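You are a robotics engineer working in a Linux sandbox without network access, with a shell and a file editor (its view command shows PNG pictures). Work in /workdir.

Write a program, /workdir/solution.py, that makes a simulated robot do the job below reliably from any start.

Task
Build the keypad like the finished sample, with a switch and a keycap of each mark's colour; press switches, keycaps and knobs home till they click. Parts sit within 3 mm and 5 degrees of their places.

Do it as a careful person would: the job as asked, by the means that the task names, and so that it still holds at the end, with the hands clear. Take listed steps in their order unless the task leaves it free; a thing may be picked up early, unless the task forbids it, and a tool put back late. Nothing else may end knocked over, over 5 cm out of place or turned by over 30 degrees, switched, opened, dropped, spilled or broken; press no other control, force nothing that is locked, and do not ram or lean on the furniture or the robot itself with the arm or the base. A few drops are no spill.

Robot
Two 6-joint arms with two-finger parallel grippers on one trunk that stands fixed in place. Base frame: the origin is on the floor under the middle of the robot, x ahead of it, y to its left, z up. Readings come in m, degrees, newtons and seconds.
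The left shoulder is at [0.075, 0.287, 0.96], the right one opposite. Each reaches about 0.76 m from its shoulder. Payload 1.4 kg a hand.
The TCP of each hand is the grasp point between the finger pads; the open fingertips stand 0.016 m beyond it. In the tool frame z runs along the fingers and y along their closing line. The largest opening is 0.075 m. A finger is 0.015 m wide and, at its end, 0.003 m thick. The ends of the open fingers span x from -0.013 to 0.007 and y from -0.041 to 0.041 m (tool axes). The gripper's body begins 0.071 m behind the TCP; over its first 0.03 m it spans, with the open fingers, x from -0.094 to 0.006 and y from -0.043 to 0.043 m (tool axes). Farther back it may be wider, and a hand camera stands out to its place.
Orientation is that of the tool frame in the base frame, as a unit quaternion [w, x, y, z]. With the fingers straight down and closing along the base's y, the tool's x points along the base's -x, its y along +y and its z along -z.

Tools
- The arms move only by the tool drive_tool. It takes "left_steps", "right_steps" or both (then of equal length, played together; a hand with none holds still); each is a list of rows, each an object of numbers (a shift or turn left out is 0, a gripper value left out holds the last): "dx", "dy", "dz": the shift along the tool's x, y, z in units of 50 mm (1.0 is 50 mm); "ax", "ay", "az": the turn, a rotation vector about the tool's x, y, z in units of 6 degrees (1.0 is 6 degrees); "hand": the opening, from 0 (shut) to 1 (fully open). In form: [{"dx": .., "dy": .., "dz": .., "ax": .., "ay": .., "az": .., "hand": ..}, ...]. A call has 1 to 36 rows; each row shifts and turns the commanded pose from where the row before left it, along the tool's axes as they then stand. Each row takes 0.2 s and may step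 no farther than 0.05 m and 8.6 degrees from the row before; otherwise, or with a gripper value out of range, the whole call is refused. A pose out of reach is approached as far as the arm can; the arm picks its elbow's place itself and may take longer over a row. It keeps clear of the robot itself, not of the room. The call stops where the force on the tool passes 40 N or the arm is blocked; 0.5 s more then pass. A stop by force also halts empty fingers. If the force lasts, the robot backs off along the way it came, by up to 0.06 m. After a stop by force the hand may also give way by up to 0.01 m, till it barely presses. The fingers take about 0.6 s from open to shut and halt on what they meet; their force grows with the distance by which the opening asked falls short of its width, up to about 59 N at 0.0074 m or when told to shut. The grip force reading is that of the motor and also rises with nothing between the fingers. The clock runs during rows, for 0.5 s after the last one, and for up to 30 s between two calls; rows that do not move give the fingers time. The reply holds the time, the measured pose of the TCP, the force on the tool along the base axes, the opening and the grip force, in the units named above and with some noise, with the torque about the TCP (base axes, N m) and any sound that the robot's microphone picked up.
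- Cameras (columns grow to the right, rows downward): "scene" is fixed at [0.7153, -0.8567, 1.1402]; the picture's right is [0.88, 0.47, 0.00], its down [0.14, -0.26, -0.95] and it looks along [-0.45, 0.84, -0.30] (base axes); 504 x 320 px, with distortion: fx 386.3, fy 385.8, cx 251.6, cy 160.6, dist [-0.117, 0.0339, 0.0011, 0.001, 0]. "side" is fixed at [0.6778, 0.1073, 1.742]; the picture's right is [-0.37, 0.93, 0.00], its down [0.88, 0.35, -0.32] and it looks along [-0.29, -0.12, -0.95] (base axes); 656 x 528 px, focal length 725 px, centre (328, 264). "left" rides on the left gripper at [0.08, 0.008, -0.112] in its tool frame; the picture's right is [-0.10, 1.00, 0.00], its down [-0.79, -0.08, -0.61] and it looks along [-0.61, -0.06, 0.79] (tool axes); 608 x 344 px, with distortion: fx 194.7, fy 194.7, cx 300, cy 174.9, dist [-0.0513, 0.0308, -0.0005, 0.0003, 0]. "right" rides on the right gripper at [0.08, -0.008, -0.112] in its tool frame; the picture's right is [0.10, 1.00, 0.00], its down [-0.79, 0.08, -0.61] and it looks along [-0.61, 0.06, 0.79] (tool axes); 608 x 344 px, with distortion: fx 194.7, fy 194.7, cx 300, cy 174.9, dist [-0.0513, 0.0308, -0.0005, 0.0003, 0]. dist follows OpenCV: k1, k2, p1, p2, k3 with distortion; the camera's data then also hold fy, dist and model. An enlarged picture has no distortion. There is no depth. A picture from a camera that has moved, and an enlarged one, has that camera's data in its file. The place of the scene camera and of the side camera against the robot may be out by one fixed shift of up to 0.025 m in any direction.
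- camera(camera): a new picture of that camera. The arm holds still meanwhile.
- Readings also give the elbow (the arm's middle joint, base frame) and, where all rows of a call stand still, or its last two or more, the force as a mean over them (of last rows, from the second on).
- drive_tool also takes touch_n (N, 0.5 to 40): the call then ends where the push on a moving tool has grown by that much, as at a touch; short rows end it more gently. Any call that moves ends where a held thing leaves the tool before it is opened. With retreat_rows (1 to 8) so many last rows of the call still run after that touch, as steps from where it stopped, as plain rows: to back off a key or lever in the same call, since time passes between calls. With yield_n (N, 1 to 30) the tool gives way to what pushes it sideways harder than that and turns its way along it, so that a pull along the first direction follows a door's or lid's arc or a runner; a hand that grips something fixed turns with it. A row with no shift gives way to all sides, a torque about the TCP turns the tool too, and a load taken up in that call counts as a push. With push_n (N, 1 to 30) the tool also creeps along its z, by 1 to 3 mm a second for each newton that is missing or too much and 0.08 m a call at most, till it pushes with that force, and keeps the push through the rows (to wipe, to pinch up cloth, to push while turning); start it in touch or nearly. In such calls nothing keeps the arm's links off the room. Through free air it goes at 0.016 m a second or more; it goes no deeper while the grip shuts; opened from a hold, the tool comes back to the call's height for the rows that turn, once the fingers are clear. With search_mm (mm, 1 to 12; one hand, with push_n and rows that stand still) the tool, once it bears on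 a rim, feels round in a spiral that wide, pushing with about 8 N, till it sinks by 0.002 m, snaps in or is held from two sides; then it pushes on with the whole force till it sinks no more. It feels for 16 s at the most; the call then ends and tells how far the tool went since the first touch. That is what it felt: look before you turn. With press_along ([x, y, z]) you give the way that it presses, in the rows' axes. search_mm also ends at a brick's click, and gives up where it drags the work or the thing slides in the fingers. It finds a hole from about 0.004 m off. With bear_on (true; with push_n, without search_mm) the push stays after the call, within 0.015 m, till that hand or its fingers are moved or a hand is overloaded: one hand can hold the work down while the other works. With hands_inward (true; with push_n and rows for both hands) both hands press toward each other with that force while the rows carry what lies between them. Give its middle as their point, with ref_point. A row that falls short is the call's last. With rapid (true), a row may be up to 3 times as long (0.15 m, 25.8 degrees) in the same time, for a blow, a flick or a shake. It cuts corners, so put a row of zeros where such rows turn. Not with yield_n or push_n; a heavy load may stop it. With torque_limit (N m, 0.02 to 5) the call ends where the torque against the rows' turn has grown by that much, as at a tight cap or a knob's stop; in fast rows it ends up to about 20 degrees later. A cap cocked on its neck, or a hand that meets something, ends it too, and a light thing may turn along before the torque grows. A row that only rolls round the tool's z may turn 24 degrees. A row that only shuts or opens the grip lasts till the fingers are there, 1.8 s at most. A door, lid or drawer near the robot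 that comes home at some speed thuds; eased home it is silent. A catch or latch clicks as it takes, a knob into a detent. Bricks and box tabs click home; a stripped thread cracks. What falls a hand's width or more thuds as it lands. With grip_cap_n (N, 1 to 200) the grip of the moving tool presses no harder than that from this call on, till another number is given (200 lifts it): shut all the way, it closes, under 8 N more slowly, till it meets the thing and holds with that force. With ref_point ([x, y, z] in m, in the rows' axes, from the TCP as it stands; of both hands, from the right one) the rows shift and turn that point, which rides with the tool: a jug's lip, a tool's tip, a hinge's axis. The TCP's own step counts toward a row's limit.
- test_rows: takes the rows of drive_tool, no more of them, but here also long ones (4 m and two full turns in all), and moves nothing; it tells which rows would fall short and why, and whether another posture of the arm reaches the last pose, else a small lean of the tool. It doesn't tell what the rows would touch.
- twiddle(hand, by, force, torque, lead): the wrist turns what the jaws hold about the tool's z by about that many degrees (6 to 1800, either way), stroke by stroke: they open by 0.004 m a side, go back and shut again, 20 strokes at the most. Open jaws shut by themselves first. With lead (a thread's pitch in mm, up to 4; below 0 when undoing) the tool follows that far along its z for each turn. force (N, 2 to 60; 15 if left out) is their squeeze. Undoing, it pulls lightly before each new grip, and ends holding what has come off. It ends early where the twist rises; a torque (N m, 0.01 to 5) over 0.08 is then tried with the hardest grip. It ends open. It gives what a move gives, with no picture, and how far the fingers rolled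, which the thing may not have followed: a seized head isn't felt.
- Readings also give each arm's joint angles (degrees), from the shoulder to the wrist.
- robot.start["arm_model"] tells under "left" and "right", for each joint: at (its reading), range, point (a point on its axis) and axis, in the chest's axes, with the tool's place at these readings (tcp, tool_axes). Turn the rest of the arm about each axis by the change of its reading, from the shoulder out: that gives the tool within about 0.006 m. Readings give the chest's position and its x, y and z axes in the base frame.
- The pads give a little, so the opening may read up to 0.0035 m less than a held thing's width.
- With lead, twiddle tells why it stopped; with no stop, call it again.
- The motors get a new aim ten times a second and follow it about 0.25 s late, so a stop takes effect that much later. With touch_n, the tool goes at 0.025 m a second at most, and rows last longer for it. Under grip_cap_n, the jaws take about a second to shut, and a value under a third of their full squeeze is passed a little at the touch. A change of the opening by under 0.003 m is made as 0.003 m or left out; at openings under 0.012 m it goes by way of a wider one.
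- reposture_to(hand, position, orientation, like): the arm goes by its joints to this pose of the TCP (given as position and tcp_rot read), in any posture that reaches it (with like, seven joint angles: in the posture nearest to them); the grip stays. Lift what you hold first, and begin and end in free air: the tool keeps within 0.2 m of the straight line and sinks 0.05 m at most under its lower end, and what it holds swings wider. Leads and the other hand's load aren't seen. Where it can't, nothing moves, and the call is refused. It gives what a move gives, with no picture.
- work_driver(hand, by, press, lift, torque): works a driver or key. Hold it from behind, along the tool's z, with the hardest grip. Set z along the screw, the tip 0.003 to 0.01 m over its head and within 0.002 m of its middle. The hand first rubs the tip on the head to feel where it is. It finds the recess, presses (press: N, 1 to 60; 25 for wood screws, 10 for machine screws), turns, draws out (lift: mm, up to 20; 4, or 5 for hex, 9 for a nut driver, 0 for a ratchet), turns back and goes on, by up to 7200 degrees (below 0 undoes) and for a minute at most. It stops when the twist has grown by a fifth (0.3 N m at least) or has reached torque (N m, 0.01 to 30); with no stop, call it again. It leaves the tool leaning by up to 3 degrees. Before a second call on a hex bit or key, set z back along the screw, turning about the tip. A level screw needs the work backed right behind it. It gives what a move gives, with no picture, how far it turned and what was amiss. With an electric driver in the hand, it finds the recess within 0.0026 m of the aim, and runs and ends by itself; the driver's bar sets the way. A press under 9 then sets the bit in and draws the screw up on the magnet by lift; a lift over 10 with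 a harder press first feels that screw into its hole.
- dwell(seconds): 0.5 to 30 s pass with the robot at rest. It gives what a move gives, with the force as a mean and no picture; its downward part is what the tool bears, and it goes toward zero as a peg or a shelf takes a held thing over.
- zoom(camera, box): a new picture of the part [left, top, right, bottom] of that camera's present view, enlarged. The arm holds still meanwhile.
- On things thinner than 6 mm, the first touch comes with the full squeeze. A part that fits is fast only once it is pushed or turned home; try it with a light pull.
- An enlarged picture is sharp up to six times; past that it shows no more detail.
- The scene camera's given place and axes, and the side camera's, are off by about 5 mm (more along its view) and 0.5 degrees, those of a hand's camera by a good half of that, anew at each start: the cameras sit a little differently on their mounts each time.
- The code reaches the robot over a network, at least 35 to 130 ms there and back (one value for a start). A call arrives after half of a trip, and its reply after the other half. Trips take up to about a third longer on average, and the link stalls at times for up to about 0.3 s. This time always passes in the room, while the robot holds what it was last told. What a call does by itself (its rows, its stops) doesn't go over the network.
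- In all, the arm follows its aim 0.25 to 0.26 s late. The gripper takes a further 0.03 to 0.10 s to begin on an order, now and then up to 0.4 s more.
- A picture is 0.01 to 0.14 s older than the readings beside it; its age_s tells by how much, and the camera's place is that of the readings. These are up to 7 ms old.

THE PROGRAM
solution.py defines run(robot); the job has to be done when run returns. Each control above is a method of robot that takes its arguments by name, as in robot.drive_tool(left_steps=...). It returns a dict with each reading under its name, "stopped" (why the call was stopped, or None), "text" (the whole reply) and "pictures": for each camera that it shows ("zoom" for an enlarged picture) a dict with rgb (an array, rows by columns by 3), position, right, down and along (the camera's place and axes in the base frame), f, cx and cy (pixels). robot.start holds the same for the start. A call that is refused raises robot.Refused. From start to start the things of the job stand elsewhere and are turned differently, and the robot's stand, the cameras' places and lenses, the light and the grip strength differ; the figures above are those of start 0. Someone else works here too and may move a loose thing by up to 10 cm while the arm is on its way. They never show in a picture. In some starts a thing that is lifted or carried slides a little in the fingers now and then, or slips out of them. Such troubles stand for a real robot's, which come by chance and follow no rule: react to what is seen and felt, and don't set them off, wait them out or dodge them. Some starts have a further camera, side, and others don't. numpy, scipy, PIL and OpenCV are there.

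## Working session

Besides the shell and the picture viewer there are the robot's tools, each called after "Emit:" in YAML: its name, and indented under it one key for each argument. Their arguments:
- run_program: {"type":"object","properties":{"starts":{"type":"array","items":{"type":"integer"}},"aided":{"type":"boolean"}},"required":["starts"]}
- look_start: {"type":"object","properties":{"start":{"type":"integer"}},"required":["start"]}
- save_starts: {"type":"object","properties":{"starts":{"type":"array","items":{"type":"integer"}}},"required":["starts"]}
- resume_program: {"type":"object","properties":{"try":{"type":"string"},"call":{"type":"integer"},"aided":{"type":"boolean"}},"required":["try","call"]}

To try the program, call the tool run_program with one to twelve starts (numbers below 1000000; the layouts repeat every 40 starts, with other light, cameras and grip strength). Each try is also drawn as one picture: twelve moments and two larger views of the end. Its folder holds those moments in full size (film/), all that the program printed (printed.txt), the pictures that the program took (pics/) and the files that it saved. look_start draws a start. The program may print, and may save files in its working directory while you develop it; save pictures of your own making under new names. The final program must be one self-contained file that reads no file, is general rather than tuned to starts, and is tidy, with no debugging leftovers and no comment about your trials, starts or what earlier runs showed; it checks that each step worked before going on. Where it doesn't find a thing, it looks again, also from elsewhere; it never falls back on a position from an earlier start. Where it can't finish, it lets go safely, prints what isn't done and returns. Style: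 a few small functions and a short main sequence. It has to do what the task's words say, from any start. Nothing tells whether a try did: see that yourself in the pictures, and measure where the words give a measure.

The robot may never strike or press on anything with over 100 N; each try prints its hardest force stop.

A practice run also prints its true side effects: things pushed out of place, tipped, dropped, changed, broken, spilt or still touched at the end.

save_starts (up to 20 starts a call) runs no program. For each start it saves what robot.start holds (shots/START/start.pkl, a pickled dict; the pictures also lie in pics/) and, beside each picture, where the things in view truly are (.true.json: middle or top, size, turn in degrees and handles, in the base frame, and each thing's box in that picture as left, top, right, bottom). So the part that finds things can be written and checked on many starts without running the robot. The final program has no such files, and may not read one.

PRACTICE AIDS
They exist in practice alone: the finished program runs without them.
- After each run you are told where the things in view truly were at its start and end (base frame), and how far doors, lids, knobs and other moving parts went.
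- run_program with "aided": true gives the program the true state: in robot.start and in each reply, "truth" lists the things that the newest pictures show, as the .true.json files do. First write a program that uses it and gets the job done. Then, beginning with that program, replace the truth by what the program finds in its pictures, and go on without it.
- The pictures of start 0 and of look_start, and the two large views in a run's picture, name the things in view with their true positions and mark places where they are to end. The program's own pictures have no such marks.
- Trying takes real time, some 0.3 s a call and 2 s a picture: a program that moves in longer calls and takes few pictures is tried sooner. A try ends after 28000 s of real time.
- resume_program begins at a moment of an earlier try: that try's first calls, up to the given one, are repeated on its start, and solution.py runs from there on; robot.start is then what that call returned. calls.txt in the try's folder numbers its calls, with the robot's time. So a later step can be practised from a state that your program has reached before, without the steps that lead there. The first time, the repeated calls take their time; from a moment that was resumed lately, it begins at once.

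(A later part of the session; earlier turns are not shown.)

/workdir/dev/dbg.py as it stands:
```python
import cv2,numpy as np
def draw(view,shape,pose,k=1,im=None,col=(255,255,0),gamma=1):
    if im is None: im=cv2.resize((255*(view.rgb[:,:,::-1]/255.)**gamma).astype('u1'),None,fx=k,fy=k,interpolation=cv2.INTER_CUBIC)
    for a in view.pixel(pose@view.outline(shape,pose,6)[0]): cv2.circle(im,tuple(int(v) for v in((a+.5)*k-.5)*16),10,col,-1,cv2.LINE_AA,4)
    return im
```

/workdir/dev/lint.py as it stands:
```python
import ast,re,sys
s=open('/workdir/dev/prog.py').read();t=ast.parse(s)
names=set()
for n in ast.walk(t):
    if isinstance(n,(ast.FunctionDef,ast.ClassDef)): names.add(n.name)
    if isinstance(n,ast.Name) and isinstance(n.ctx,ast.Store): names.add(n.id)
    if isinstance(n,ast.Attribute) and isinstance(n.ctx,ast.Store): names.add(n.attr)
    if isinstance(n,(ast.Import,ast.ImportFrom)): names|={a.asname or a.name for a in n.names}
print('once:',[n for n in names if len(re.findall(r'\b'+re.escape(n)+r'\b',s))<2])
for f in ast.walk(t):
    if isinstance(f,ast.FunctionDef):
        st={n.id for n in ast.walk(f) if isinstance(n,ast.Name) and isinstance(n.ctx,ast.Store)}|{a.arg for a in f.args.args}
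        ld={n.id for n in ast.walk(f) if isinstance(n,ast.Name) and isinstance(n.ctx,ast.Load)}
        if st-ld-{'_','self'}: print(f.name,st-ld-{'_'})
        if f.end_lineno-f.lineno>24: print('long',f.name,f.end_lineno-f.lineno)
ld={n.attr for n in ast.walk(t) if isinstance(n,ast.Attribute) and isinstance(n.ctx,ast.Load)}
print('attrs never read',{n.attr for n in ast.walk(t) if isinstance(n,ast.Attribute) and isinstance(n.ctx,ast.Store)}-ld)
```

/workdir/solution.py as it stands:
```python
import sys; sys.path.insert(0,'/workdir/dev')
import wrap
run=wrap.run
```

```bash
cd /workdir; sed -n 1080,1400p dev/prog.py
```

```text
    points = hand @ np.vstack([BULK, pads])
    room = np.array([solid.clearance(points) for solid in obstacles] + [np.ones(len(points))])
    room[-1, :len(BULK)] = points[:len(BULK), 2] - TABLE - 6 * MM
    room = np.r_[room.min(1), CROSSBEAM.clearance(tcp @ WIDEST).min() - 3 * MM]
    crowding = np.maximum(0, 5 * MM - room) / (2.5 * MM)
    failures = sum(apart(hand, other) < 0.04 and turn_between(hand, other) < 20 * DEG for other in arm.balked)
    return 25 * np.sum(np.maximum(0, 1 - spare) ** 2) + np.sum(np.minimum(crowding, 6) ** 2) + 5 * failures


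def holds(kind, stop):
    """Ways to hold a part, as the hand's pose on it, the width between the fingers and a cost."""
    tilts = (-20, -8, 8, 20, 32, 44) if kind.toppled else range(-24 if kind is BEZEL else 0, 46, 4)
    for tilt, shift in product(tilts, (0.015, 0.035) if kind is BEZEL else (0,)):
        hand, cost = hand_on(kind, tilt * DEG, shift), (0.15 if stop else 0.8) * (tilt / 10) ** 2
        yield hand, kind.width, cost
        if kind.turns == 1:
            for heading in (90, 180, 270):
                yield hand_on(kind, tilt * DEG, heading=heading * DEG), kind.width, cost
        elif stop and kind.turns == 4:
            yield hand_on(kind, tilt * DEG, heading=45 * DEG), 1.4 * kind.width, cost + 8


def grasps(bench, part, at, targets, stop):
    """For each arm and hold, the best way to take a part from a pose to a target, and the cost of its second half."""
    around, at_target = bench.obstacles(part), bench.obstacles(part, case=stop)
    poses = [at.turned(turn) for turn in turns(part.kind)]
    for arm, (hand, width, cost) in product(bench.arms.values(), holds(part.kind, stop)):
        pads = finger_points(opening_for(width))
        picks = [effort(arm, pose @ hand, pads, around) + 0.2 * turn_between(pose @ hand, arm.hand) for pose in poses]
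        places = [effort(arm, (target if stop else bench.case @ target) @ hand, pads, at_target) + extra + cost
                  for target, extra in targets]
        pose, (target, _) = poses[np.argmin(picks)], targets[np.argmin(places)]
        yield Grasp(min(picks) + min(places), arm, part, pose, hand, width, target, stop), min(places)


def cheapest(ways):
    return min(ways, key=lambda grasp: grasp.cost)


def turns(kind):
    return np.arange(kind.turns) * 2 * np.pi / kind.turns


def table_grid():
    xs, ys = np.meshgrid(np.arange(*AREA[:, 0], 0.01), np.arange(*AREA[:, 1], 0.01))
    return np.c_[xs.ravel(), ys.ravel(), np.full(xs.size, TABLE)]


def strain(points, side, easy):
    """A cost that grows as points lie beyond a distance that is easy to reach for an arm."""
    reach = distance(points, side)
    return (np.maximum(0, np.maximum(reach - easy, 0.26 - reach)) / 0.035) ** 2


def strains(points, easy):
    return np.array([strain(points, side, easy) for side in BASES])


def free_spot(bench, part, side):
    """An empty place on the table for a part, within easy reach of an arm."""
    spots, goal = table_grid(), bench.site or bench.case
    obstacles = bench.obstacles(part) + [prism(104, 35, -30, 30).at(goal)]
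    room = np.min([solid.clearance(spots + 0.004 * UP) for solid in obstacles], axis=0)
    cramped = np.maximum(0, (0.125 if part.kind.large else 0.038) - room) / 0.006
    remote = np.maximum(0, bench.outside(spots) + (0.05 if part.kind.large else 0.02)) / 0.005
    cost = cramped ** 2 + remote ** 2 + norm(spots - goal.p) + 4 * np.maximum(0, spots[:, 0] - 0.5)
    return spots[np.argmin(cost + strain(spots, side, 0.47) + 0.3 * strain(spots, nearest_side(part.pose.p), 0.5))]


def ways_aside(bench, part, side):
    """Grasps that take a part to an empty place on the table."""
    spot = free_spot(bench, part, side)
    targets = [(flat(*spot, yaw * DEG), 0) for yaw in range(-90, 91, 30)]
    return [grasp for grasp, _ in grasps(bench, part, part.pose, targets, stop=True)]


def ways_upright(bench, part):
    """Grasps that take a toppled part to an empty place and on the way tip it towards upright."""
    spot, targets = free_spot(bench, part, nearest_side(part.pose.p)), []
    for (tip, cost), yaw in product(((64, 0), (52, 4), (40, 12), (0, 25)), range(0, 360, 30)):
        R = rot(yaw * DEG * UP) @ rot([0, -tip * DEG, 0])
        targets.append((Pose(spot - (part.kind.points @ R[2]).min() * UP, R), cost))
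    return [grasp for grasp, _ in grasps(bench, part, part.pose, targets, stop=True)]


def ways_to_seat(bench, part, seat, may_stop):
    """Grasps for the way to the seat, and for a stop on the table if a new grip there may be much better."""
    if part.kind.toppled:
        return ways_upright(bench, part)
    beside = any(kind is part.kind and apart(pose, seat) < 0.025 for kind, pose in bench.fitted)
    between = beside * (30 if part.kind is KEYCAP else 4)
    targets = [(seat.turned(turn), between * abs(np.sin(turn))) for turn in turns(part.kind)]
    direct, placing = zip(*grasps(bench, part, part.pose, targets, stop=False))
    if not may_stop or cheapest(direct).cost < min(placing) + STOP_COST:
        return direct
    detours = ways_aside(bench, part, direct[np.argmin(placing)].arm.side)
    onward = cheapest(grasp for grasp, _ in grasps(bench, part, cheapest(detours).target, targets, stop=False))
    return [*direct, *(replace(grasp, cost=grasp.cost + onward.cost + STOP_COST) for grasp in detours)]


def in_the_way(bench, centres, R):
    """For each loose part, whether it lies where the case would stand at each of the centres."""
    return np.array([(np.abs((part.pose.p - centres) @ R)[..., :2] < (0.123, 0.054)).all(-1) & (not part.kind.large)
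                     for part in bench.loose])


def assembly_cost(bench, centres, R):
    """How hard it is to bring the missing parts to their seats, with the case at each of the centres."""
    costs = []
    for kind, seat, colour in bench.missing():
        fitting = strains(centres + R @ seat.p, 0.45)
        part = bench.best(kind, colour)
        picking = strains(part.pose.p, 0.48)[:, None] if part else np.zeros((2, 1))
        costs.append(np.minimum((fitting + picking).min(0), fitting.min(0) + picking.min(0) + 1.5))
    return len(SEATS) * np.mean(costs, axis=0)


def work_site(bench):
    """The place on the table where the case is best worked on; None if that is where it stands."""
    case, centres = bench.case, table_grid() + (CASE_FOOT - TABLE) * UP
    fixed = [prism(112, 62, -30, 42).at(bench.sample)] if bench.sample else []
    fixed += [prism(108, 46, -30, 30).at(part.pose) for part in bench.loose if part.kind.large]
    best, site = assembly_cost(bench, case.p[None], case.R)[0] - 22, None
    for turn in np.arange(-90, 91, 15) * DEG:
        R = rot((case.yaw + turn) * UP)
        rims = centres[:, None] + FOOTPRINT @ R.T
        cost = assembly_cost(bench, centres, R) + 4 * in_the_way(bench, centres, R).sum(0) + turn ** 2
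        cost += np.min([strains(case @ (x * MM, 0, 0), 0.52)[:, None] + strains(centres + R[:, 0] * x * MM, 0.48)
                        for x in POSTS], axis=(0, 1))
        if bench.site:
            cost += 5 * np.minimum(1, norm(centres - bench.site.p) / 0.06 + 2 * turn_between(Pose(R=R), bench.site))
        cost[bench.outside(rims).max(1) > -0.008] = np.inf
        for solid in fixed:
            cost[solid.clearance(rims).min(1) < 0] = np.inf
        if cost.min() < best:
            best, site = cost.min(), Pose(centres[cost.argmin()], R)
    return site


def ways_to_site(bench):
    """Grasps on the case's posts that take it to the work site."""
    ways, pads = [], finger_points(0.022)
    around = bench.obstacles(case=False)[:-len(POSTS)]
    for x, heading in product(POSTS, np.arange(0, 360, 15) * DEG):
        frame = flat(x * MM, 0, 0, heading)
        kind = Kind("case", placed(bench.keypad, frame.inv), 1, 0.006, 0.033, 0.018, case=frame.inv)
        part = Part(kind, "grey", bench.case @ frame, 1.0)
        on_case = [prism(3, 3, 0, 33.4, x=-x)] + [box(other).at(seat) for other, seat in bench.fitted]
        for arm, tilt in product(bench.arms.values(), np.arange(0, 46, 5) * DEG):
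            hand = hand_on(kind, tilt)
            cost = 0.3 * (tilt / (10 * DEG)) ** 2 + 3 * np.cos(heading) ** 2
            for case in (bench.case, bench.site):
                cost += effort(arm, case @ frame @ hand, pads, around + placed(on_case, case))
            ways.append(Grasp(cost, arm, part, part.pose, hand, kind.width, bench.site @ frame, True))
    return ways


def case_route(bench, arm, start, goal):
    """Poses on the way of the carried case that are within reach and keep it off the sample."""
    def cost(route):
        rims = np.vstack([pose @ arm.holding.kind.case @ FOOTPRINT for pose in route])
        room = prism(96, 27, -200, 200).at(bench.sample).clearance(rims).min() if bench.sample else 1.0
        reach = max(effort(arm, pose @ arm.held.inv, NO_PADS, []) for pose in route[::3])
        return reach + 1000 * max(0.0, 0.035 - room) + 0.2 * len(route)

    middle, turn = Pose((start.p + goal.p) / 2, start.R), (start.inv @ goal).yaw
    stops = [middle.moved([x, y, 0]).turned(k * turn)
             for x, y, k in product((0, -0.05, -0.1), (0, -0.08, 0.08), (0, 0.5, 1))]
    return min((glide(start, stop, 0.016, 3 * DEG) + glide(stop, goal, 0.016, 3 * DEG) for stop in stops), key=cost)


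def choose_poke(bench, point):
    """The arm, and the hand's pose in the case's frame, that suit best for pressing on a point of the case."""
    obstacles, ways = bench.obstacles(case=False), []
    for arm, swerve, tilt in product(bench.arms.values(), range(-45, 46, 15), range(8, 46, 4)):
        reach = bench.case @ point - BASES[arm.side]
        R = tool(np.arctan2(reach[1], reach[0]) + swerve * DEG - bench.case.yaw, tilt * DEG)
        hand = Pose(point - R @ (TIP - [1.5 * MM, 0, 0]), R)
        cost = effort(arm, bench.case @ hand, NO_PADS, obstacles) + 0.3 * (tilt / 10) ** 2 + abs(swerve) / 15
        ways.append((cost, arm, hand))
    return min(ways, key=lambda way: way[0])[1:]


# ---------------------------------------------------------------- taking a part

def close_in(bench, plan):
    """Goes over a part until a look from there bears out the part and one of the grasps planned for it."""
    arm = None
    for visit in range(7):
        grasp = min(plan(), key=lambda way: way.cost + way.arm.parked * (0.3 + visit ** 2))
        part, hover = grasp.part, (grasp.pose @ grasp.hand).raised(HOVER)
        in_sight = grasp.arm is arm and apart(hover, arm.hand) < 0.05 and part.quality > SURE
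        in_sight = in_sight and (visit > 2 or turn_between(hover, arm.hand) < 35 * DEG)
        arm = bench.use(grasp.arm.side)
        arm.travel(hover, opening_for(grasp.width))
        if in_sight:
            return grasp
        bench.lost_at = part.pose.p
        if part.kind.case:
            see_case(bench, arm, bench.case.inv @ part.pose.p, wide=True)
            continue
        view = arm.look(part.pose.p, 1.7 if part.kind.large else 3 if part.kind.toppled else 2.2)
        if part.kind is BEZEL:
            bench.loose.remove(part)
            pose, quality = track(view, BEZEL.shape, part.pose, 0.035, 8)
            if quality > 0.5:
                bench.note(Part(BEZEL, part.colour, arm.level(pose) @ pose, quality))
        else:
            bench.scan_parts(view, sought=part)
    raise Setback("it is not where it was seen")


def reach_round(grasp):
    """Lowers the open fingers until the camera shows the part between them as planned. Returns its pose."""
    arm, kind, pose, blocked = grasp.arm, grasp.part.kind, grasp.pose, 0
    tolerance = np.array([1.5, 2.5, 0.55 if kind.turns == 4 else 1.0]) * MM
    tolerance *= 1.7 if kind is KNOB or kind.toppled else 1
    for step in range(7):
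        arm.approach((pose @ grasp.hand).raised(0.016 if step == 0 else 0))
        arm.learn(0.8 if step == 0 else 0.5)
        view = arm.look(pose @ [0, 0, kind.grip + 3 * MM], 2 if kind.large else 6)
        guesses = [pose] if step or kind.turns > 4 else [pose.turned(k * DEG) for k in (-4, -2, 0, 2, 4)]
        guess = view.align(kind.shape, guesses, int((0.009 if step == 0 else 0.004) * view.scale(pose.p)))
        guess = guess if kind.toppled else flat(*guess.p, guess.yaw)
        pose, quality = view.refine(kind.shape, guess, 0.01, doubt(kind), (12, 8, 6, 4, 3, 2))
        if quality < 0.35:
            raise Setback("it is not where it was seen")
        miss = (pose.inv @ arm.hand).p - grasp.hand.p
        if step and np.all(np.abs(miss) < tolerance * (0.85 + 0.15 * step)):
            return pose
        blocked = blocked + 1 if step and miss[2] > 3.5 * MM else 0
        if blocked == 3:
            break
    raise Setback("the hand does not get round it")


def take(bench, grasp):
    arm, part, kind = grasp.arm, grasp.part, grasp.part.kind
    bench.handled = part.label
    bench.loose = [other for other in bench.loose
                   if other is not part and (kind.name == "knob" or other.label != part.label)]
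    pose = reach_round(grasp)
    held, part.pose = arm.hand.inv @ pose, flat(*pose.p, pose.yaw)
    arm.grip(0)
    if not kind.width - (0.011 if kind.toppled else 0.0038) < arm.opening < grasp.width + 2 * MM:
        arm.grip(opening_for(grasp.width))
        raise Setback("the fingers missed it")
    arm.holding = part
    arm.held = arm.gripped = Pose(held.p * [1, 0, 1], rot(np.cross(held.R[:, 1], grasp.hand.R[1])) @ held.R)


def let_go(arm, by):
    arm.holding = None
    arm.grip(arm.opening + by)
    arm.rise()


def put_down(bench, arm, pose):
    part = arm.holding
    if part.kind.case:
        carry_case(bench, arm, pose)
    else:
        arm.travel(Pose((*pose.p[:2], TABLE + HOVER), pose.R) @ arm.held.inv)
    arm.lift(part.pose.p[2] + 0.008 - arm.bottom(arm.tcp), pace=0.008)
    arm.settle()
    pose = arm.hand @ arm.held
    if part.kind.case:
        bench.case = flat(*pose.p, pose.yaw) @ part.kind.case
    else:
        bench.note(Part(part.kind, part.colour, flat(*pose.p[:2], arm.bottom(arm.tcp), pose.yaw), 1.0))
    let_go(arm, 0.012)


def carry_case(bench, arm, goal):
    """Carries the case slowly and level, just above the parts on the table."""
    case, height = arm.holding, arm.holding.pose.p[2] + 0.042
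    arm.lift(height + 0.01 - (arm.hand @ arm.held).p[2], pace=0.007)
    see_held(arm, arm.look(arm.hand @ arm.held @ case.kind.case.p, 1.8))
    start, height = arm.hand @ arm.held, height + arm.aim.p[2] - arm.tcp.p[2]
    route = case_route(bench, arm, *(flat(*pose.p[:2], height, pose.yaw) for pose in (start, goal)))
    if not arm.drive([arm.tcp_for(pose @ arm.held.inv) for pose in route]):
        raise Setback("the arm is blocked")
    see_held(arm, arm.look(arm.hand @ arm.held @ case.kind.case.p, 1.8))


def move(bench, plan):
    """Takes a part, and sets it down again if the plan is for a stop on the table."""
    grasp = close_in(bench, plan)
    take(bench, grasp)
    if grasp.stop:
        put_down(bench, grasp.arm, grasp.target)
    return grasp


def fetch(bench, kind, seat, colour):
    """Gets a part into the hand that is to fit it. Returns that arm and the part's pose in the case."""
    stops = 0
    for _ in range(7):
        grasp = move(bench, lambda: ways_to_seat(bench, bench.locate(kind, colour), seat, may_stop=stops < 2))
        if not grasp.stop:
            return grasp.arm, grasp.target
        stops += not grasp.part.kind.toppled
    raise Setback("it does not come to stand upright")


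def clear_site(bench):
    """Grasps that take one of the parts off the work site."""
    parts = blockers(bench)
    if not parts:
        raise Setback("the place is empty after all")
    nearest = min(parts, key=lambda part: norm((part.pose.p - bench.lost_at)[:2]))
    return ways_aside(bench, nearest, nearest_side(bench.site.p))


def blockers(bench):
    return [part for part, there in zip(bench.loose, in_the_way(bench, bench.site.p, bench.site.R)) if there]


def draw_case_near(bench):
    """Carries the case to where the arms can work on it upright and press hard, after clearing that place."""
    checked = None
```

```bash
cd /workdir; sed -n 1400,1645p dev/prog.py; sed -n 1,200p runs/039_start4035/calls.txt | awk 'NR>=118 && NR<=145' | cut -c1-260
```

```text
    checked = None
    for _ in range(14):
        with setbacks(bench, "case"):
            bench.find_case()
            bench.site = site = work_site(bench)
            if not site:
                break
            if not checked or apart(site, checked) > 0.05:
                bench.visit((nearest_side(site.p), site.p[0] + 0.03, site.p[1]))
                checked = site
            elif blockers(bench):
                move(bench, lambda: clear_site(bench))
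            else:
                checked = None
                arm = move(bench, lambda: ways_to_site(bench)).arm
                arm.grip(0.05)
                see_case(bench, arm, bench.case.inv @ arm.hand.p * [0.5, 0, 0], wide=True)
    bench.site, bench.berth = None, bench.case


# ---------------------------------------------------------------- fitting a part

FORCES = (9, 16, 22, 28)


def see_held(arm, view, screens=()):
    """Measures how the part lies in the fingers, in which it may have slid or turned."""
    kind, sight, pads = arm.holding.kind, arm.gripped.p - arm.mount.p, view.screens
    view.screens = [*pads, *screens]
    drift = sight * (sight @ (arm.held.p - arm.gripped.p)) / (sight @ sight)
    prior = arm.hand @ Pose(arm.held.p - drift, arm.gripped.R)
    pose, quality = view.refine(kind.shape, prior, 0.4 * MM, 0.5 * DEG, (4, 3, 2))
    if quality < 0.55:
        pivot = arm.hand @ Pose(TIP)
        for turn in (0, -4, 4, -8, 8, -13, 13, -19, 19):
            guess = pivot @ Pose(R=rot([0, turn * DEG, 0])) @ pivot.inv @ prior
            guess = view.align(kind.shape, [guess], int(0.006 * view.scale(prior.p)))
            slid, better = view.refine(kind.shape, guess, 1.5 * MM, np.array([0.5, 1.5, 0.5]) * DEG, (6, 4, 3, 2))
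            better -= 0.08 + 0.012 * turn_between(slid, prior) / DEG
            if better > max(quality, 0.5):
                pose, quality, arm.gripped = slid, better, arm.hand.inv @ slid
    arm.held = arm.hand.inv @ pose
    view.screens = pads + placed(FRAME if kind is BEZEL else kind.shape, pose)
    if turn_between(pose, prior) > 10 * DEG:
        raise Setback("it has turned in the fingers")


def see_case(bench, arm, point, wide=False):
    """Measures the case's pose, and that of the part in the hand, in a picture around a point of the case."""
    hidden = bool(arm.holding) and arm.holding.kind is BEZEL
    view = arm.look(bench.case @ point, 1.8 if wide or hidden else 4)
    if arm.holding:
        see_held(arm, view, [] if wide or hidden else bench.tall_things())
    if wide:
        pose, quality = bench.track_case(view, 0.032, 8)
    else:
        sway = RIGID if hidden or bench.has(BEZEL) else 1.5 * DEG
        pose, quality = track(view, bench.keypad, bench.case, 0.005, sway=sway)
    if credit(pose, quality) < 0.33 or bench.agreement(view, pose) < (2 if wide and hidden else -1):
        if not wide:
            return see_case(bench, arm, point, wide=True)
        bench.lose_case()
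        raise Setback("the case is not where it was seen")
    fix = arm.level(pose) if wide else Pose()
    view.pose, view.screens, bench.case = fix @ view.pose, placed(view.screens, fix), fix @ pose
    return view


def insert(bench, arm, target):
    """Lowers the part onto its seat, again and again around the measured place, until it goes in."""
    kind = arm.holding.kind
    sight = target @ [-0.02 if kind is BEZEL else 0, 0, kind.rim]
    inside = kind.rim - (3 * MM if kind.rim > 0.01 else 1.4 * MM)

    def lower(height, ahead=0.0):
        arm.approach((bench.case @ target @ Pose((ahead, 0, height))) @ arm.held.inv)

    def offset():
        if ((bench.case @ target).inv @ arm.hand @ arm.held).p[2] > inside - 3 * MM:
            see_case(bench, arm, sight)
        return ((bench.case @ target).inv @ arm.hand @ arm.held).p

    aside = np.copysign(0.058, ((bench.case @ target).inv @ BASES[arm.side])[1]) if kind is BEZEL else 0
    arm.travel(bench.case @ target @ Pose((0, aside, max(kind.rim + 0.024, 0.05 - kind.home))) @ arm.held.inv)
    see_case(bench, arm, target.p, wide=True)
    for height, gain in ((0.013, 0.8), (0.005, 0.5)):
        lower(kind.rim + height)
        arm.learn(gain)
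        offset()
    for ahead in (0, 0, -1, 1, 0, -1, 1, -2, 2, 0, -3, 3):
        lower(kind.rim - kind.plunge, ahead * MM)
        miss = offset()
        if miss[2] > inside:
            arm.learn(0.4, touching=True)
            if norm(miss[:2]) < 1.6 * MM or miss[2] < kind.rim - 0.3 * MM:
                arm.press(3.5, rub=0.003)
                miss = offset()
        if miss[2] < inside and norm(miss[:2]) < 3 * MM:
            arm.lift(-max(0.0, miss[2]) - 2 * MM, pace=0.004)
            return
    raise Setback("it does not go in")


def press_until_click(arm, before, forces):
    for newtons in forces:
        if arm.clicks == before:
            arm.press(newtons)


def set_in(bench, kind, seat, colour):
    """Fetches a part, presses it into its seat and lets go. Returns the arm that did."""
    arm, target = fetch(bench, kind, seat, colour)
    before = arm.clicks
    insert(bench, arm, target)
    press_until_click(arm, before, {SWITCH: (9, 14), BEZEL: (4,)}.get(kind, FORCES))
    let_go(arm, 0.004 if kind.turns == 4 else 0.01)
    arm.grip(FULL_OPENING if kind is BEZEL else 0.04)
    return arm


def inspect(bench, arm, kind, target):
    """The pose of a part against its seat, or None if it is not there."""
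    if kind is BEZEL:
        pose, quality = track(arm.look(bench.case @ target.p, 1.8), kind.shape, bench.case @ target, 0.005)
        return (bench.case @ target).inv @ pose if quality > 0.5 else None
    view = see_case(bench, arm, target.p)
    view.screens += bench.tall_things() + placed(CASE[:1], bench.case)
    seat = bench.case @ target
    fits = [view.refine(kind.shape, seat.raised(height * MM), np.array([0.5, 0.5, 2]) * MM, doubt(kind), (6, 4, 3, 2))
            for height in (0, 1.5, 4, 8)]
    pose, quality = max(fits, key=lambda fit: fit[1])
    return seat.inv @ pose if quality > 0.4 else None


def poke(bench, kind, target):
    """Presses a part home with the closed fingertips. Returns the arm that did."""
    bench.find_case()
    top = target.p + kind.height * UP
    arm, hand = choose_poke(bench, top)
    bench.use(arm.side).travel((bench.case @ hand).raised(0.04), 0)
    see_case(bench, arm, top, wide=True)
    for height in (0.014, 0.007):
        arm.approach((bench.case @ hand).raised(height))
        arm.learn(0.7)
        see_case(bench, arm, top)
    before = arm.clicks
    arm.approach((bench.case @ hand).raised(-0.003))
    press_until_click(arm, before, FORCES)
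    arm.rise()
    arm.grip(0.04)
    return arm


# ---------------------------------------------------------------- the job

@contextmanager
def setbacks(bench, subject):
    """Reports a setback, raises the hands and puts back what they hold, so that the step can be begun anew."""
    bench.handled = None
    try:
        yield
    except (Setback, bench.robot.Refused) as setback:
        print(f"{subject}: {setback}")
        bench.upset |= {bench.handled} if bench.handled else set()
        for arm in bench.arms.values():
            with suppress(Setback, bench.robot.Refused):
                if not arm.parked:
                    bench.lost_at = arm.hand.p
                    arm.balked.append(arm.hand)
                    arm.rise()
                if arm.holding:
                    put_down(bench, bench.use(arm.side), arm.holding.pose)


def prepare(bench):
    """Has the case within easy reach, at first and whenever it has been moved, as long as its posts can be held."""
    bench.find_case()
    if not bench.has(BEZEL) and not (bench.berth and apart(bench.case, bench.berth) < 0.025):
        draw_case_near(bench)


def build(bench, kind, seat, colour):
    """Fits one part, beginning anew after a setback, and enters it as fitted once it is seen in its seat."""
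    bench.begin_step()
    before, pokes, seated = bench.clicks, 0, False
    for _ in range(14):
        if bench.vain_searches >= 2:
            return
        with setbacks(bench, f"{colour} {kind.name}"):
            if seated or bench.clicks > before:
                pokes, arm = pokes + 1, poke(bench, kind, seat)
            else:
                prepare(bench)
                arm, seated = set_in(bench, kind, seat, colour), True
            clicked = bench.clicks > before
            if not inspect(bench, arm, kind, seat) and not (clicked and seated):
                before, seated = bench.clicks, False
                raise Setback("it is not in its seat")
            if clicked or not kind.clicks or pokes >= 3:
                bench.fitted.append((kind, seat))
                return
            seated = True


def supported(bench, kind, seat):
    """Whether the part that goes beneath one is there."""
    if kind is KEYCAP:
        return any(other is SWITCH and apart(pose, seat) < MM for other, pose in bench.fitted)
    return kind is not KNOB or bench.has(BEZEL)


def clicks_owed(bench):
    return sum(kind.clicks for kind, _ in bench.fitted) - bench.clicks


def press_all_home(bench):
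    """Presses on keys and knobs in turn while a click is lacking, as one part may have popped another out."""
    for kind, seat in 2 * bench.fitted:
        if kind in (KEYCAP, KNOB) and clicks_owed(bench) > 0:
            with setbacks(bench, kind.name):
                poke(bench, kind, seat)


def report(bench):
    for kind, _, colour in bench.missing():
        print(f"Not done: {colour} {kind.name}")
    if clicks_owed(bench) > 0:
        print(f"Not done: {clicks_owed(bench)} of the parts did not click home")


def run(robot):
    bench = Bench(robot)
    with setbacks(bench, "Not done, the keypad"):
        survey(bench)
        for kind, seat, colour in bench.missing():
            if supported(bench, kind, seat):
                build(bench, kind, seat, colour)
        press_all_home(bench)
        report(bench)
    for arm in bench.arms.values():
        with setbacks(bench, f"{arm.side} arm"):
            bench.park(arm)
118 196.9 s zoom
119 199.6 s drive_tool
120 199.7 s zoom
121 201.8 s drive_tool
122 204.4 s drive_tool
123 204.5 s zoom
124 207.6 s drive_tool
125 207.7 s zoom
126 208.8 s drive_tool
127 210.8 s drive_tool
128 215.7 s drive_tool
129 217.5 s drive_tool
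130 218.5 s drive_tool
131 219.5 s drive_tool
132 220.6 s drive_tool
133 221.6 s drive_tool
134 222.6 s drive_tool
135 224.6 s drive_tool
136 226.7 s drive_tool
137 226.8 s zoom
138 228.6 s drive_tool
139 231.2 s drive_tool
140 231.3 s zoom
141 234.4 s drive_tool
142 234.6 s zoom
143 237.6 s drive_tool
144 237.7 s zoom
145 238.8 s drive_tool
```

```bash
cd /workdir; cat dev/wrap.py | head -150; ls runs/039_start4035 | head -30; grep -c STOP\  runs/03[3-9]*/log.txt | grep -v ':0'
```

```text
"""Debug wrapper: logs and overlays around prog.py."""
import sys,time,pickle,os,traceback; sys.path.insert(0,'/workdir/dev')
import numpy as np,cv2,prog as P
from dbg import draw
np.set_printoptions(precision=1,suppress=True,linewidth=170)
P.Pose.__repr__=lambda s:f'<{(s.p*1000).round(1)} {np.degrees(P.rotvec(s.R)).round(1)}>'
LOG=[None];N=[0];T0=time.time();STAT={}
def log(*a): print(*a,file=LOG[0],flush=True)
def hook(obj,name,after=None,before=None):
    f=getattr(obj,name)
    def g(*a,**k):
        if before: before(*a,**k)
        r=f(*a,**k)
        if after: after(r,*a,**k)
        return r
    setattr(obj,name,g)
def save(view,tag,*pairs):
    im=None
    for (sh,p),c in zip(pairs,((255,255,0),(255,0,255),(0,255,0))*9): im=draw(view,sh,p,im=im,col=c,gamma=.75)
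    if im is None: im=view.rgb[:,:,::-1]
    N[0]+=1;cv2.imwrite(f'v{N[0]:03d}_{tag}.jpg',im);return f'v{N[0]:03d}'
last={}
def a_refine(r,view,shape,*a,**k):
    if not hasattr(view,'fits'): view.fits=[]
    view.fits.append((shape,r[0],r[1]));last['view']=view
hook(P.View,'refine',a_refine)
def a_look(v,arm,*a):
    u=last.get('look')
    if u is not None and last.get('taking') and hasattr(u,'fits'): tk(u,last['hand'])
    last['look']=v;last['hand']=arm.hand
def tk(u,hand):
    sh,p,q=u.fits[-1];log('   take',save(u,'take',(sh,p)),f'q{q:.2f} tip',(p.inv@hand@P.TIP)*1000,f'lean {p.lean/P.DEG:.1f}')
hook(P.Arm,'look',a_look)
def b_take(bench,g):
    last['taking']=True;last['look']=None;R=g.hand.R
    log(f'  plan w{g.width*1000:.0f} {g.part.colour} {g.part.kind.name} {g.arm.side} cost {g.cost:.1f} {'TOPPLED'+str(P.TOPPLED.index(g.part.kind)) if g.part.kind.toppled else ''} tilt {np.degrees(np.arccos(-R[2,2])):.0f} from {g.pose} q{g.part.quality:.2f} to {g.target}',"STOP-OVER" if g.stop else '')
    if g.stop: STAT['relay']=STAT.get('relay',0)+1
def a_take(r,bench,g):
    last['taking']=False;tk(last['look'],last['hand']);log(f'  gripped {g.arm.opening*1000:.1f} lag',g.arm.lag[:3]*1000)
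hook(P,'take',a_take,b_take)
def a_send(ok,arm,rows):
    STAT['calls']=STAT.get('calls',0)+1
hook(P.Arm,'send',a_send)
def a_read(r,arm,reply):
    if reply.get('stopped'): log('  STOP',reply['stopped']);STAT['stops']=STAT.get('stops',0)+1
    for l in reply.get('text','').split('\n'):
        if 'out of reach' in l: log('  SHORT',l[:6],l[55:220]);STAT['short']=STAT.get('short',0)+1
    if reply.get('heard'): log('  heard',reply['heard'])
    last['t']=reply.get('time_s',last.get('t'));last['reply']=reply
hook(P.Arm,'read',a_read)
def a_scan(r,bench,view,sought=None):
    if bench.handled in bench.upset and sought: pickle.dump((view.rgb,view.f,view.centre,view.pose,view.screens,bench.handled),open(f'v{N[0]+1:03d}.pkl','wb'))
    log('  scan',save(view,'scan',*[(p.kind.shape,p.pose) for p in bench.loose][:27]),len(bench.loose),[(p.label,p.kind.toppled and P.TOPPLED.index(p.kind),p.pose,round(p.quality,2)) for p in bench.loose if p.label in bench.upset and p.label==bench.handled])
hook(P.Bench,'scan_parts',a_scan)
def a_survey(r,bench):
    log('case',bench.case,bench.sureness,'sample',bench.sample,bench.colours[:6])
    for p in bench.loose: log('  ',p.colour,p.kind.name,p.pose,f'{p.quality:.2f}')
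    for a in bench.arms.values(): log(a.side,'skew',np.degrees(a.skews).round(1).tolist(),'mount',a.mount)
hook(P,'survey',a_survey)
def a_site(r,bench): log('site',r,'case',bench.case,f"t={last.get('t')}")
hook(P,'work_site',a_site)
def b_onaim(arm): last['aim']=arm.aim,arm.tcp
def a_onaim(r,arm):
    if not r: log('  OFF AIM',arm.side,last['aim'],arm.tcp,[l for l in last['reply']['text'].split('\n') if not l.startswith(('left','right','chest'))]);STAT['offaim']=STAT.get('offaim',0)+1
hook(P.Arm,'on_aim',a_onaim,b_onaim)
def b_held(arm,view,*a): last['g']=arm.gripped
def a_held(r,arm,view,*a):
    if arm.gripped is not last['g']: log('   SLID',last['g'].inv@arm.gripped)
    if arm.holding.kind.case:
        sc=view.screens;view.screens=sc[:2];log('   carried',save(view,'held',(arm.holding.kind.shape,arm.hand@arm.held)),[round(f[2],2) for f in view.fits],arm.hand@arm.held);view.screens=sc
hook(P,'see_held',a_held,b_held)
def b_insert(bench,arm,target): last['target']=target;last['pecks']=0
hook(P,'insert',None,b_insert)
def a_see(view,bench,arm,point,wide=False):
    pairs=[(bench.keypad,bench.case)];o=f'case q{max(f[2] for f in view.fits[-5 if wide else -1:]):.2f} lean {bench.case.lean/P.DEG:.1f} agree {bench.agreement(view,bench.case)}'
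    if arm.holding and 'target' in last:
        pairs.append((arm.holding.kind.shape,arm.hand@arm.held));e=(bench.case@last['target']).inv@arm.hand@arm.held
        o+=f" held q{'/'.join(f'{f[2]:.2f}' for f in view.fits[:-6 if wide else -1])} d{(arm.gripped.inv@arm.held).p*1000} rel {e} rim {arm.holding.kind.rim*1000:.1f}"
    sc=view.screens;view.screens=sc[:2];log('   see',save(view,'see',*pairs),'W' if wide else '',o);view.screens=sc
hook(P,'see_case',a_see)
hook(P.Arm,'press',lambda r,arm,n,rub=0:log(f'   press {n}'))
def a_insp(r,bench,arm,kind,target):
    v=last['view'];b=max(v.fits[-4:],key=lambda f:f[2]);log('  inspect',save(v,'insp',b[:2]),r,f'q{b[2]:.2f}')
hook(P,'inspect',a_insp)
def b_poke(*a): log('  POKE');STAT['poke']=STAT.get('poke',0)+1
hook(P,'poke',None,b_poke)
def b_fit(bench,kind,seat,colour): last['taking']=False;log(f"== {colour} {kind.name} t={last.get('t')} real {time.time()-T0:.0f}")
hook(P,'set_in',None,b_fit)
DROP=None
RNG=np.random.default_rng(5);dropped={}
def arm_drop(bench,arm,target):
    p=arm.holding;key=p.label+(round(float(target.p[0]),3),)
    if DROP and DROP(p) and key not in dropped: dropped[key]=1;last['drop']=arm
hook(P,'insert',None,arm_drop)
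def b_send(arm,rows):
    if last.get('drop') is arm and len(rows)>=5 and arm.bottom(arm.tcp)>P.TABLE+.04:
        last['drop']=None;k=int(RNG.integers(0,len(rows)-4));rows[k]['hand']=(arm.opening+.012)/.075;rows[k+3]['hand']=0.0
        rows+=[{'dx':0.0}]*min(3,36-len(rows));log(f'  DROP injected row {k}/{len(rows)} from',arm.tcp,'to',arm.aim)
hook(P.Arm,'send',None,b_send)
ONLY=None
RESUME=None
class Counted:
    def __init__(s,r): s.r=r;s.n=0;s.start=r.start;s.Refused=r.Refused
    def __getattr__(s,k):
        f=getattr(s.r,k)
        def g(**a): s.n+=1;return f(**a)
        return g
def snapshot(bench,k):
    import copy
    r=bench.robot;b=copy.copy(bench);b.robot=None;b.arms={s:copy.copy(a) for s,a in bench.arms.items()}
    for a in b.arms.values(): a.robot=None;a.lens={**a.lens,'rgb':np.zeros(a.lens['rgb'].shape,'u1')}
    class Pk(pickle.Pickler):
        def persistent_id(s,o): return (P.TOPPLED.index(o) if o.toppled else o.name) if isinstance(o,P.Kind) and not o.case else None
    os.makedirs('st',exist_ok=True);Pk(open(f'st/{r.n}.pkl','wb')).dump((b,k));log(f'#### step {k} call {r.n}')
def restore(robot,f):
    class U(pickle.Unpickler):
        def persistent_load(s,n): return P.TOPPLED[n] if isinstance(n,int) else getattr(P,n.upper())
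    b,k=U(open(f,'rb')).load();b.robot=robot
    fresh=P.Bench.__new__(P.Bench)
    for a in b.arms.values(): a.robot=robot
    return b,k
def run(robot):
    robot=Counted(robot);b0=P.build;first=[0]
    def build(bench,kind,seat,colour):
        k=[s is seat for _,s in P.SEATS].index(True)
        if k<first[0]: return True
        snapshot(bench,k);return b0(bench,kind,seat,colour)
    P.build=build
    if RESUME:
        bench,first[0]=restore(robot,RESUME);robot.n=int(RESUME.split('/')[-1][:-4])
        P.Bench=lambda robot:bench;P.survey=lambda bench:None
    if ONLY is not None:
        b=P.build;P.build=lambda bench,kind,seat,colour:b(bench,kind,seat,colour) if ONLY(kind,colour) else True;P.supported=lambda *a:True
    LOG[0]=open('log.txt','w');P.print=lambda *a:(log('!!',*a),last.__setitem__('taking',False),STAT.setdefault('setbacks',[]).append(a[0]))
    try: P.run(robot)
    except Exception: log(traceback.format_exc());raise
    from collections import Counter
    STAT['setbacks']=dict(Counter(STAT.get('setbacks',[])));print(STAT,f'real {time.time()-T0:.0f}');log('END',STAT)
calls.txt
film
film.png
log.txt
pics
printed.txt
solution.py
st
v001_scan.jpg
v002_scan.jpg
v003_scan.jpg
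v004_scan.jpg
v005_scan.jpg
v006_scan.jpg
v007_scan.jpg
v008_take.jpg
v009_take.jpg
v010_take.jpg
v011_take.jpg
v012_take.jpg
v013_take.jpg
v014_see.jpg
v015_see.jpg
v016_see.jpg
v017_see.jpg
v018_see.jpg
v019_insp.jpg
v020_see.jpg
v021_see.jpg
v022_see.jpg
runs/035_start3009/log.txt:1
runs/036_start3015/log.txt:2
runs/037_start4024/log.txt:5
runs/038_start4029/log.txt:1
runs/039_start4035/log.txt:1
```

```bash
cd /workdir; for f in runs/035_start3009 runs/036_start3015 runs/037_start4024 runs/038_start4029; do echo == $f; grep -B2 -A1 'STOP ' $f/log.txt | cut -c1-170; done; cp dev/prog.py solution.py; python3 dev/lint.py; cp dev/prog.py dev/prog_039.py; cp -r dev/src dev/src_039
```

```text
== runs/035_start3009
   take v348 q0.79 tip [-9.  -0.1  8.9] lean 0.4
  gripped 16.9 lag [-2.4 -1.1 -3.1]
  STOP stopped in row 2 (left hand): the force on the tool passed its limit at 40 N (the readings are from after the stop); the commanded pose is now the measured one
  scan v349 16 [(('keycap', 'purple'), 4, <[361.3 228.5 746. ] [-0.2  1.3 -1.7]>, np.float64(0.74))]
== runs/036_start3015
   take v373 q0.63 tip [-4.  -2.3  3. ] lean 8.8
  gripped 16.5 lag [-0.5 -5.3  1.6]
  STOP stopped in row 3 (right hand): the held thing left the tool; the commanded pose is now the measured one
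  heard thud
--
  SHORT right  an: row 5 (row 5: joint 4 at its end (1 is at the shoulder); short by 0.013 m and 0.0 degrees)
== orange keycap t=3099.4 real 2348
  STOP stopped in row 16 (right hand): the arm was blocked (hand on something outside); the commanded pose is now the measured one
  OFF AIM right (<[ 550.  -332.2  840. ] [ -1.  154.3  -7.8]>, <[ 541.2 -332.7  833. ] [ -1.  155.6  -7.7]>) <[ 530.9 -333.6  823.6] [ -1.  157.1  -7.7]> ['time_s: 3106.9
== runs/037_start4024
  SHORT left h n: row 2 (row 2: the arm can't take that pose from this posture; short by 0.012 m and 0.0 degrees)
   see v218  case q0.46 lean 3.2 held q0.80 d[0.2 0.1 1.1] rel <[-45.6  20.1  26.3] [ 1.7  1.8 -0.5]> rim 19.4
  STOP stopped in row 1 (left hand): the force on the tool passed its limit at 40 N (the readings are from after the stop); the commanded pose is now the measured one
  STOP stopped in row 4 (left hand): the force on the tool passed its limit at 40 N (the readings are from after the stop); the commanded pose is now the measured one
  SHORT left h n: row 4 (row 4: the arm can't take that pose from this posture; short by 0.026 m and 2.0 degrees)
!! white bezel: it is out of reach this way
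  STOP stopped in row 4 (left hand): the force on the tool passed its limit at 40 N (the readings are from after the stop); the commanded pose is now the measured one
  STOP stopped in row 4 (left hand): the force on the tool passed its limit at 40 N (the readings are from after the stop); the commanded pose is now the measured one
  OFF AIM left (<[400.5 100.7 826.4] [115.2 120.4 -14.4]>, <[403.9 100.2 831.2] [114.8 119.7 -14.4]>) <[401.7 101.7 829.6] [115.  119.9 -14.4]> ['time_s: 1080.0', 'stops 
--
   take v250 q0.68 tip [-5.5 -0.6  6.5] lean 1.0
  gripped 18.5 lag [-0.5  0.  -2.2]
  STOP stopped in row 6 (left hand): the held thing left the tool; the commanded pose is now the measured one
!! brass knob: it slipped out of the fingers
== runs/038_start4029
   take v182 q0.70 tip [-3.3  0.6  6.2] lean 1.1
  gripped 18.7 lag [-0.9 -1.7 -1.7]
  STOP stopped in row 7 (right hand): the held thing left the tool; the commanded pose is now the measured one
!! brass knob: it slipped out of the fingers
once: ['__matmul__', 'run']
long insert 32
scan_slabs {'hues'}
attrs never read set()
```

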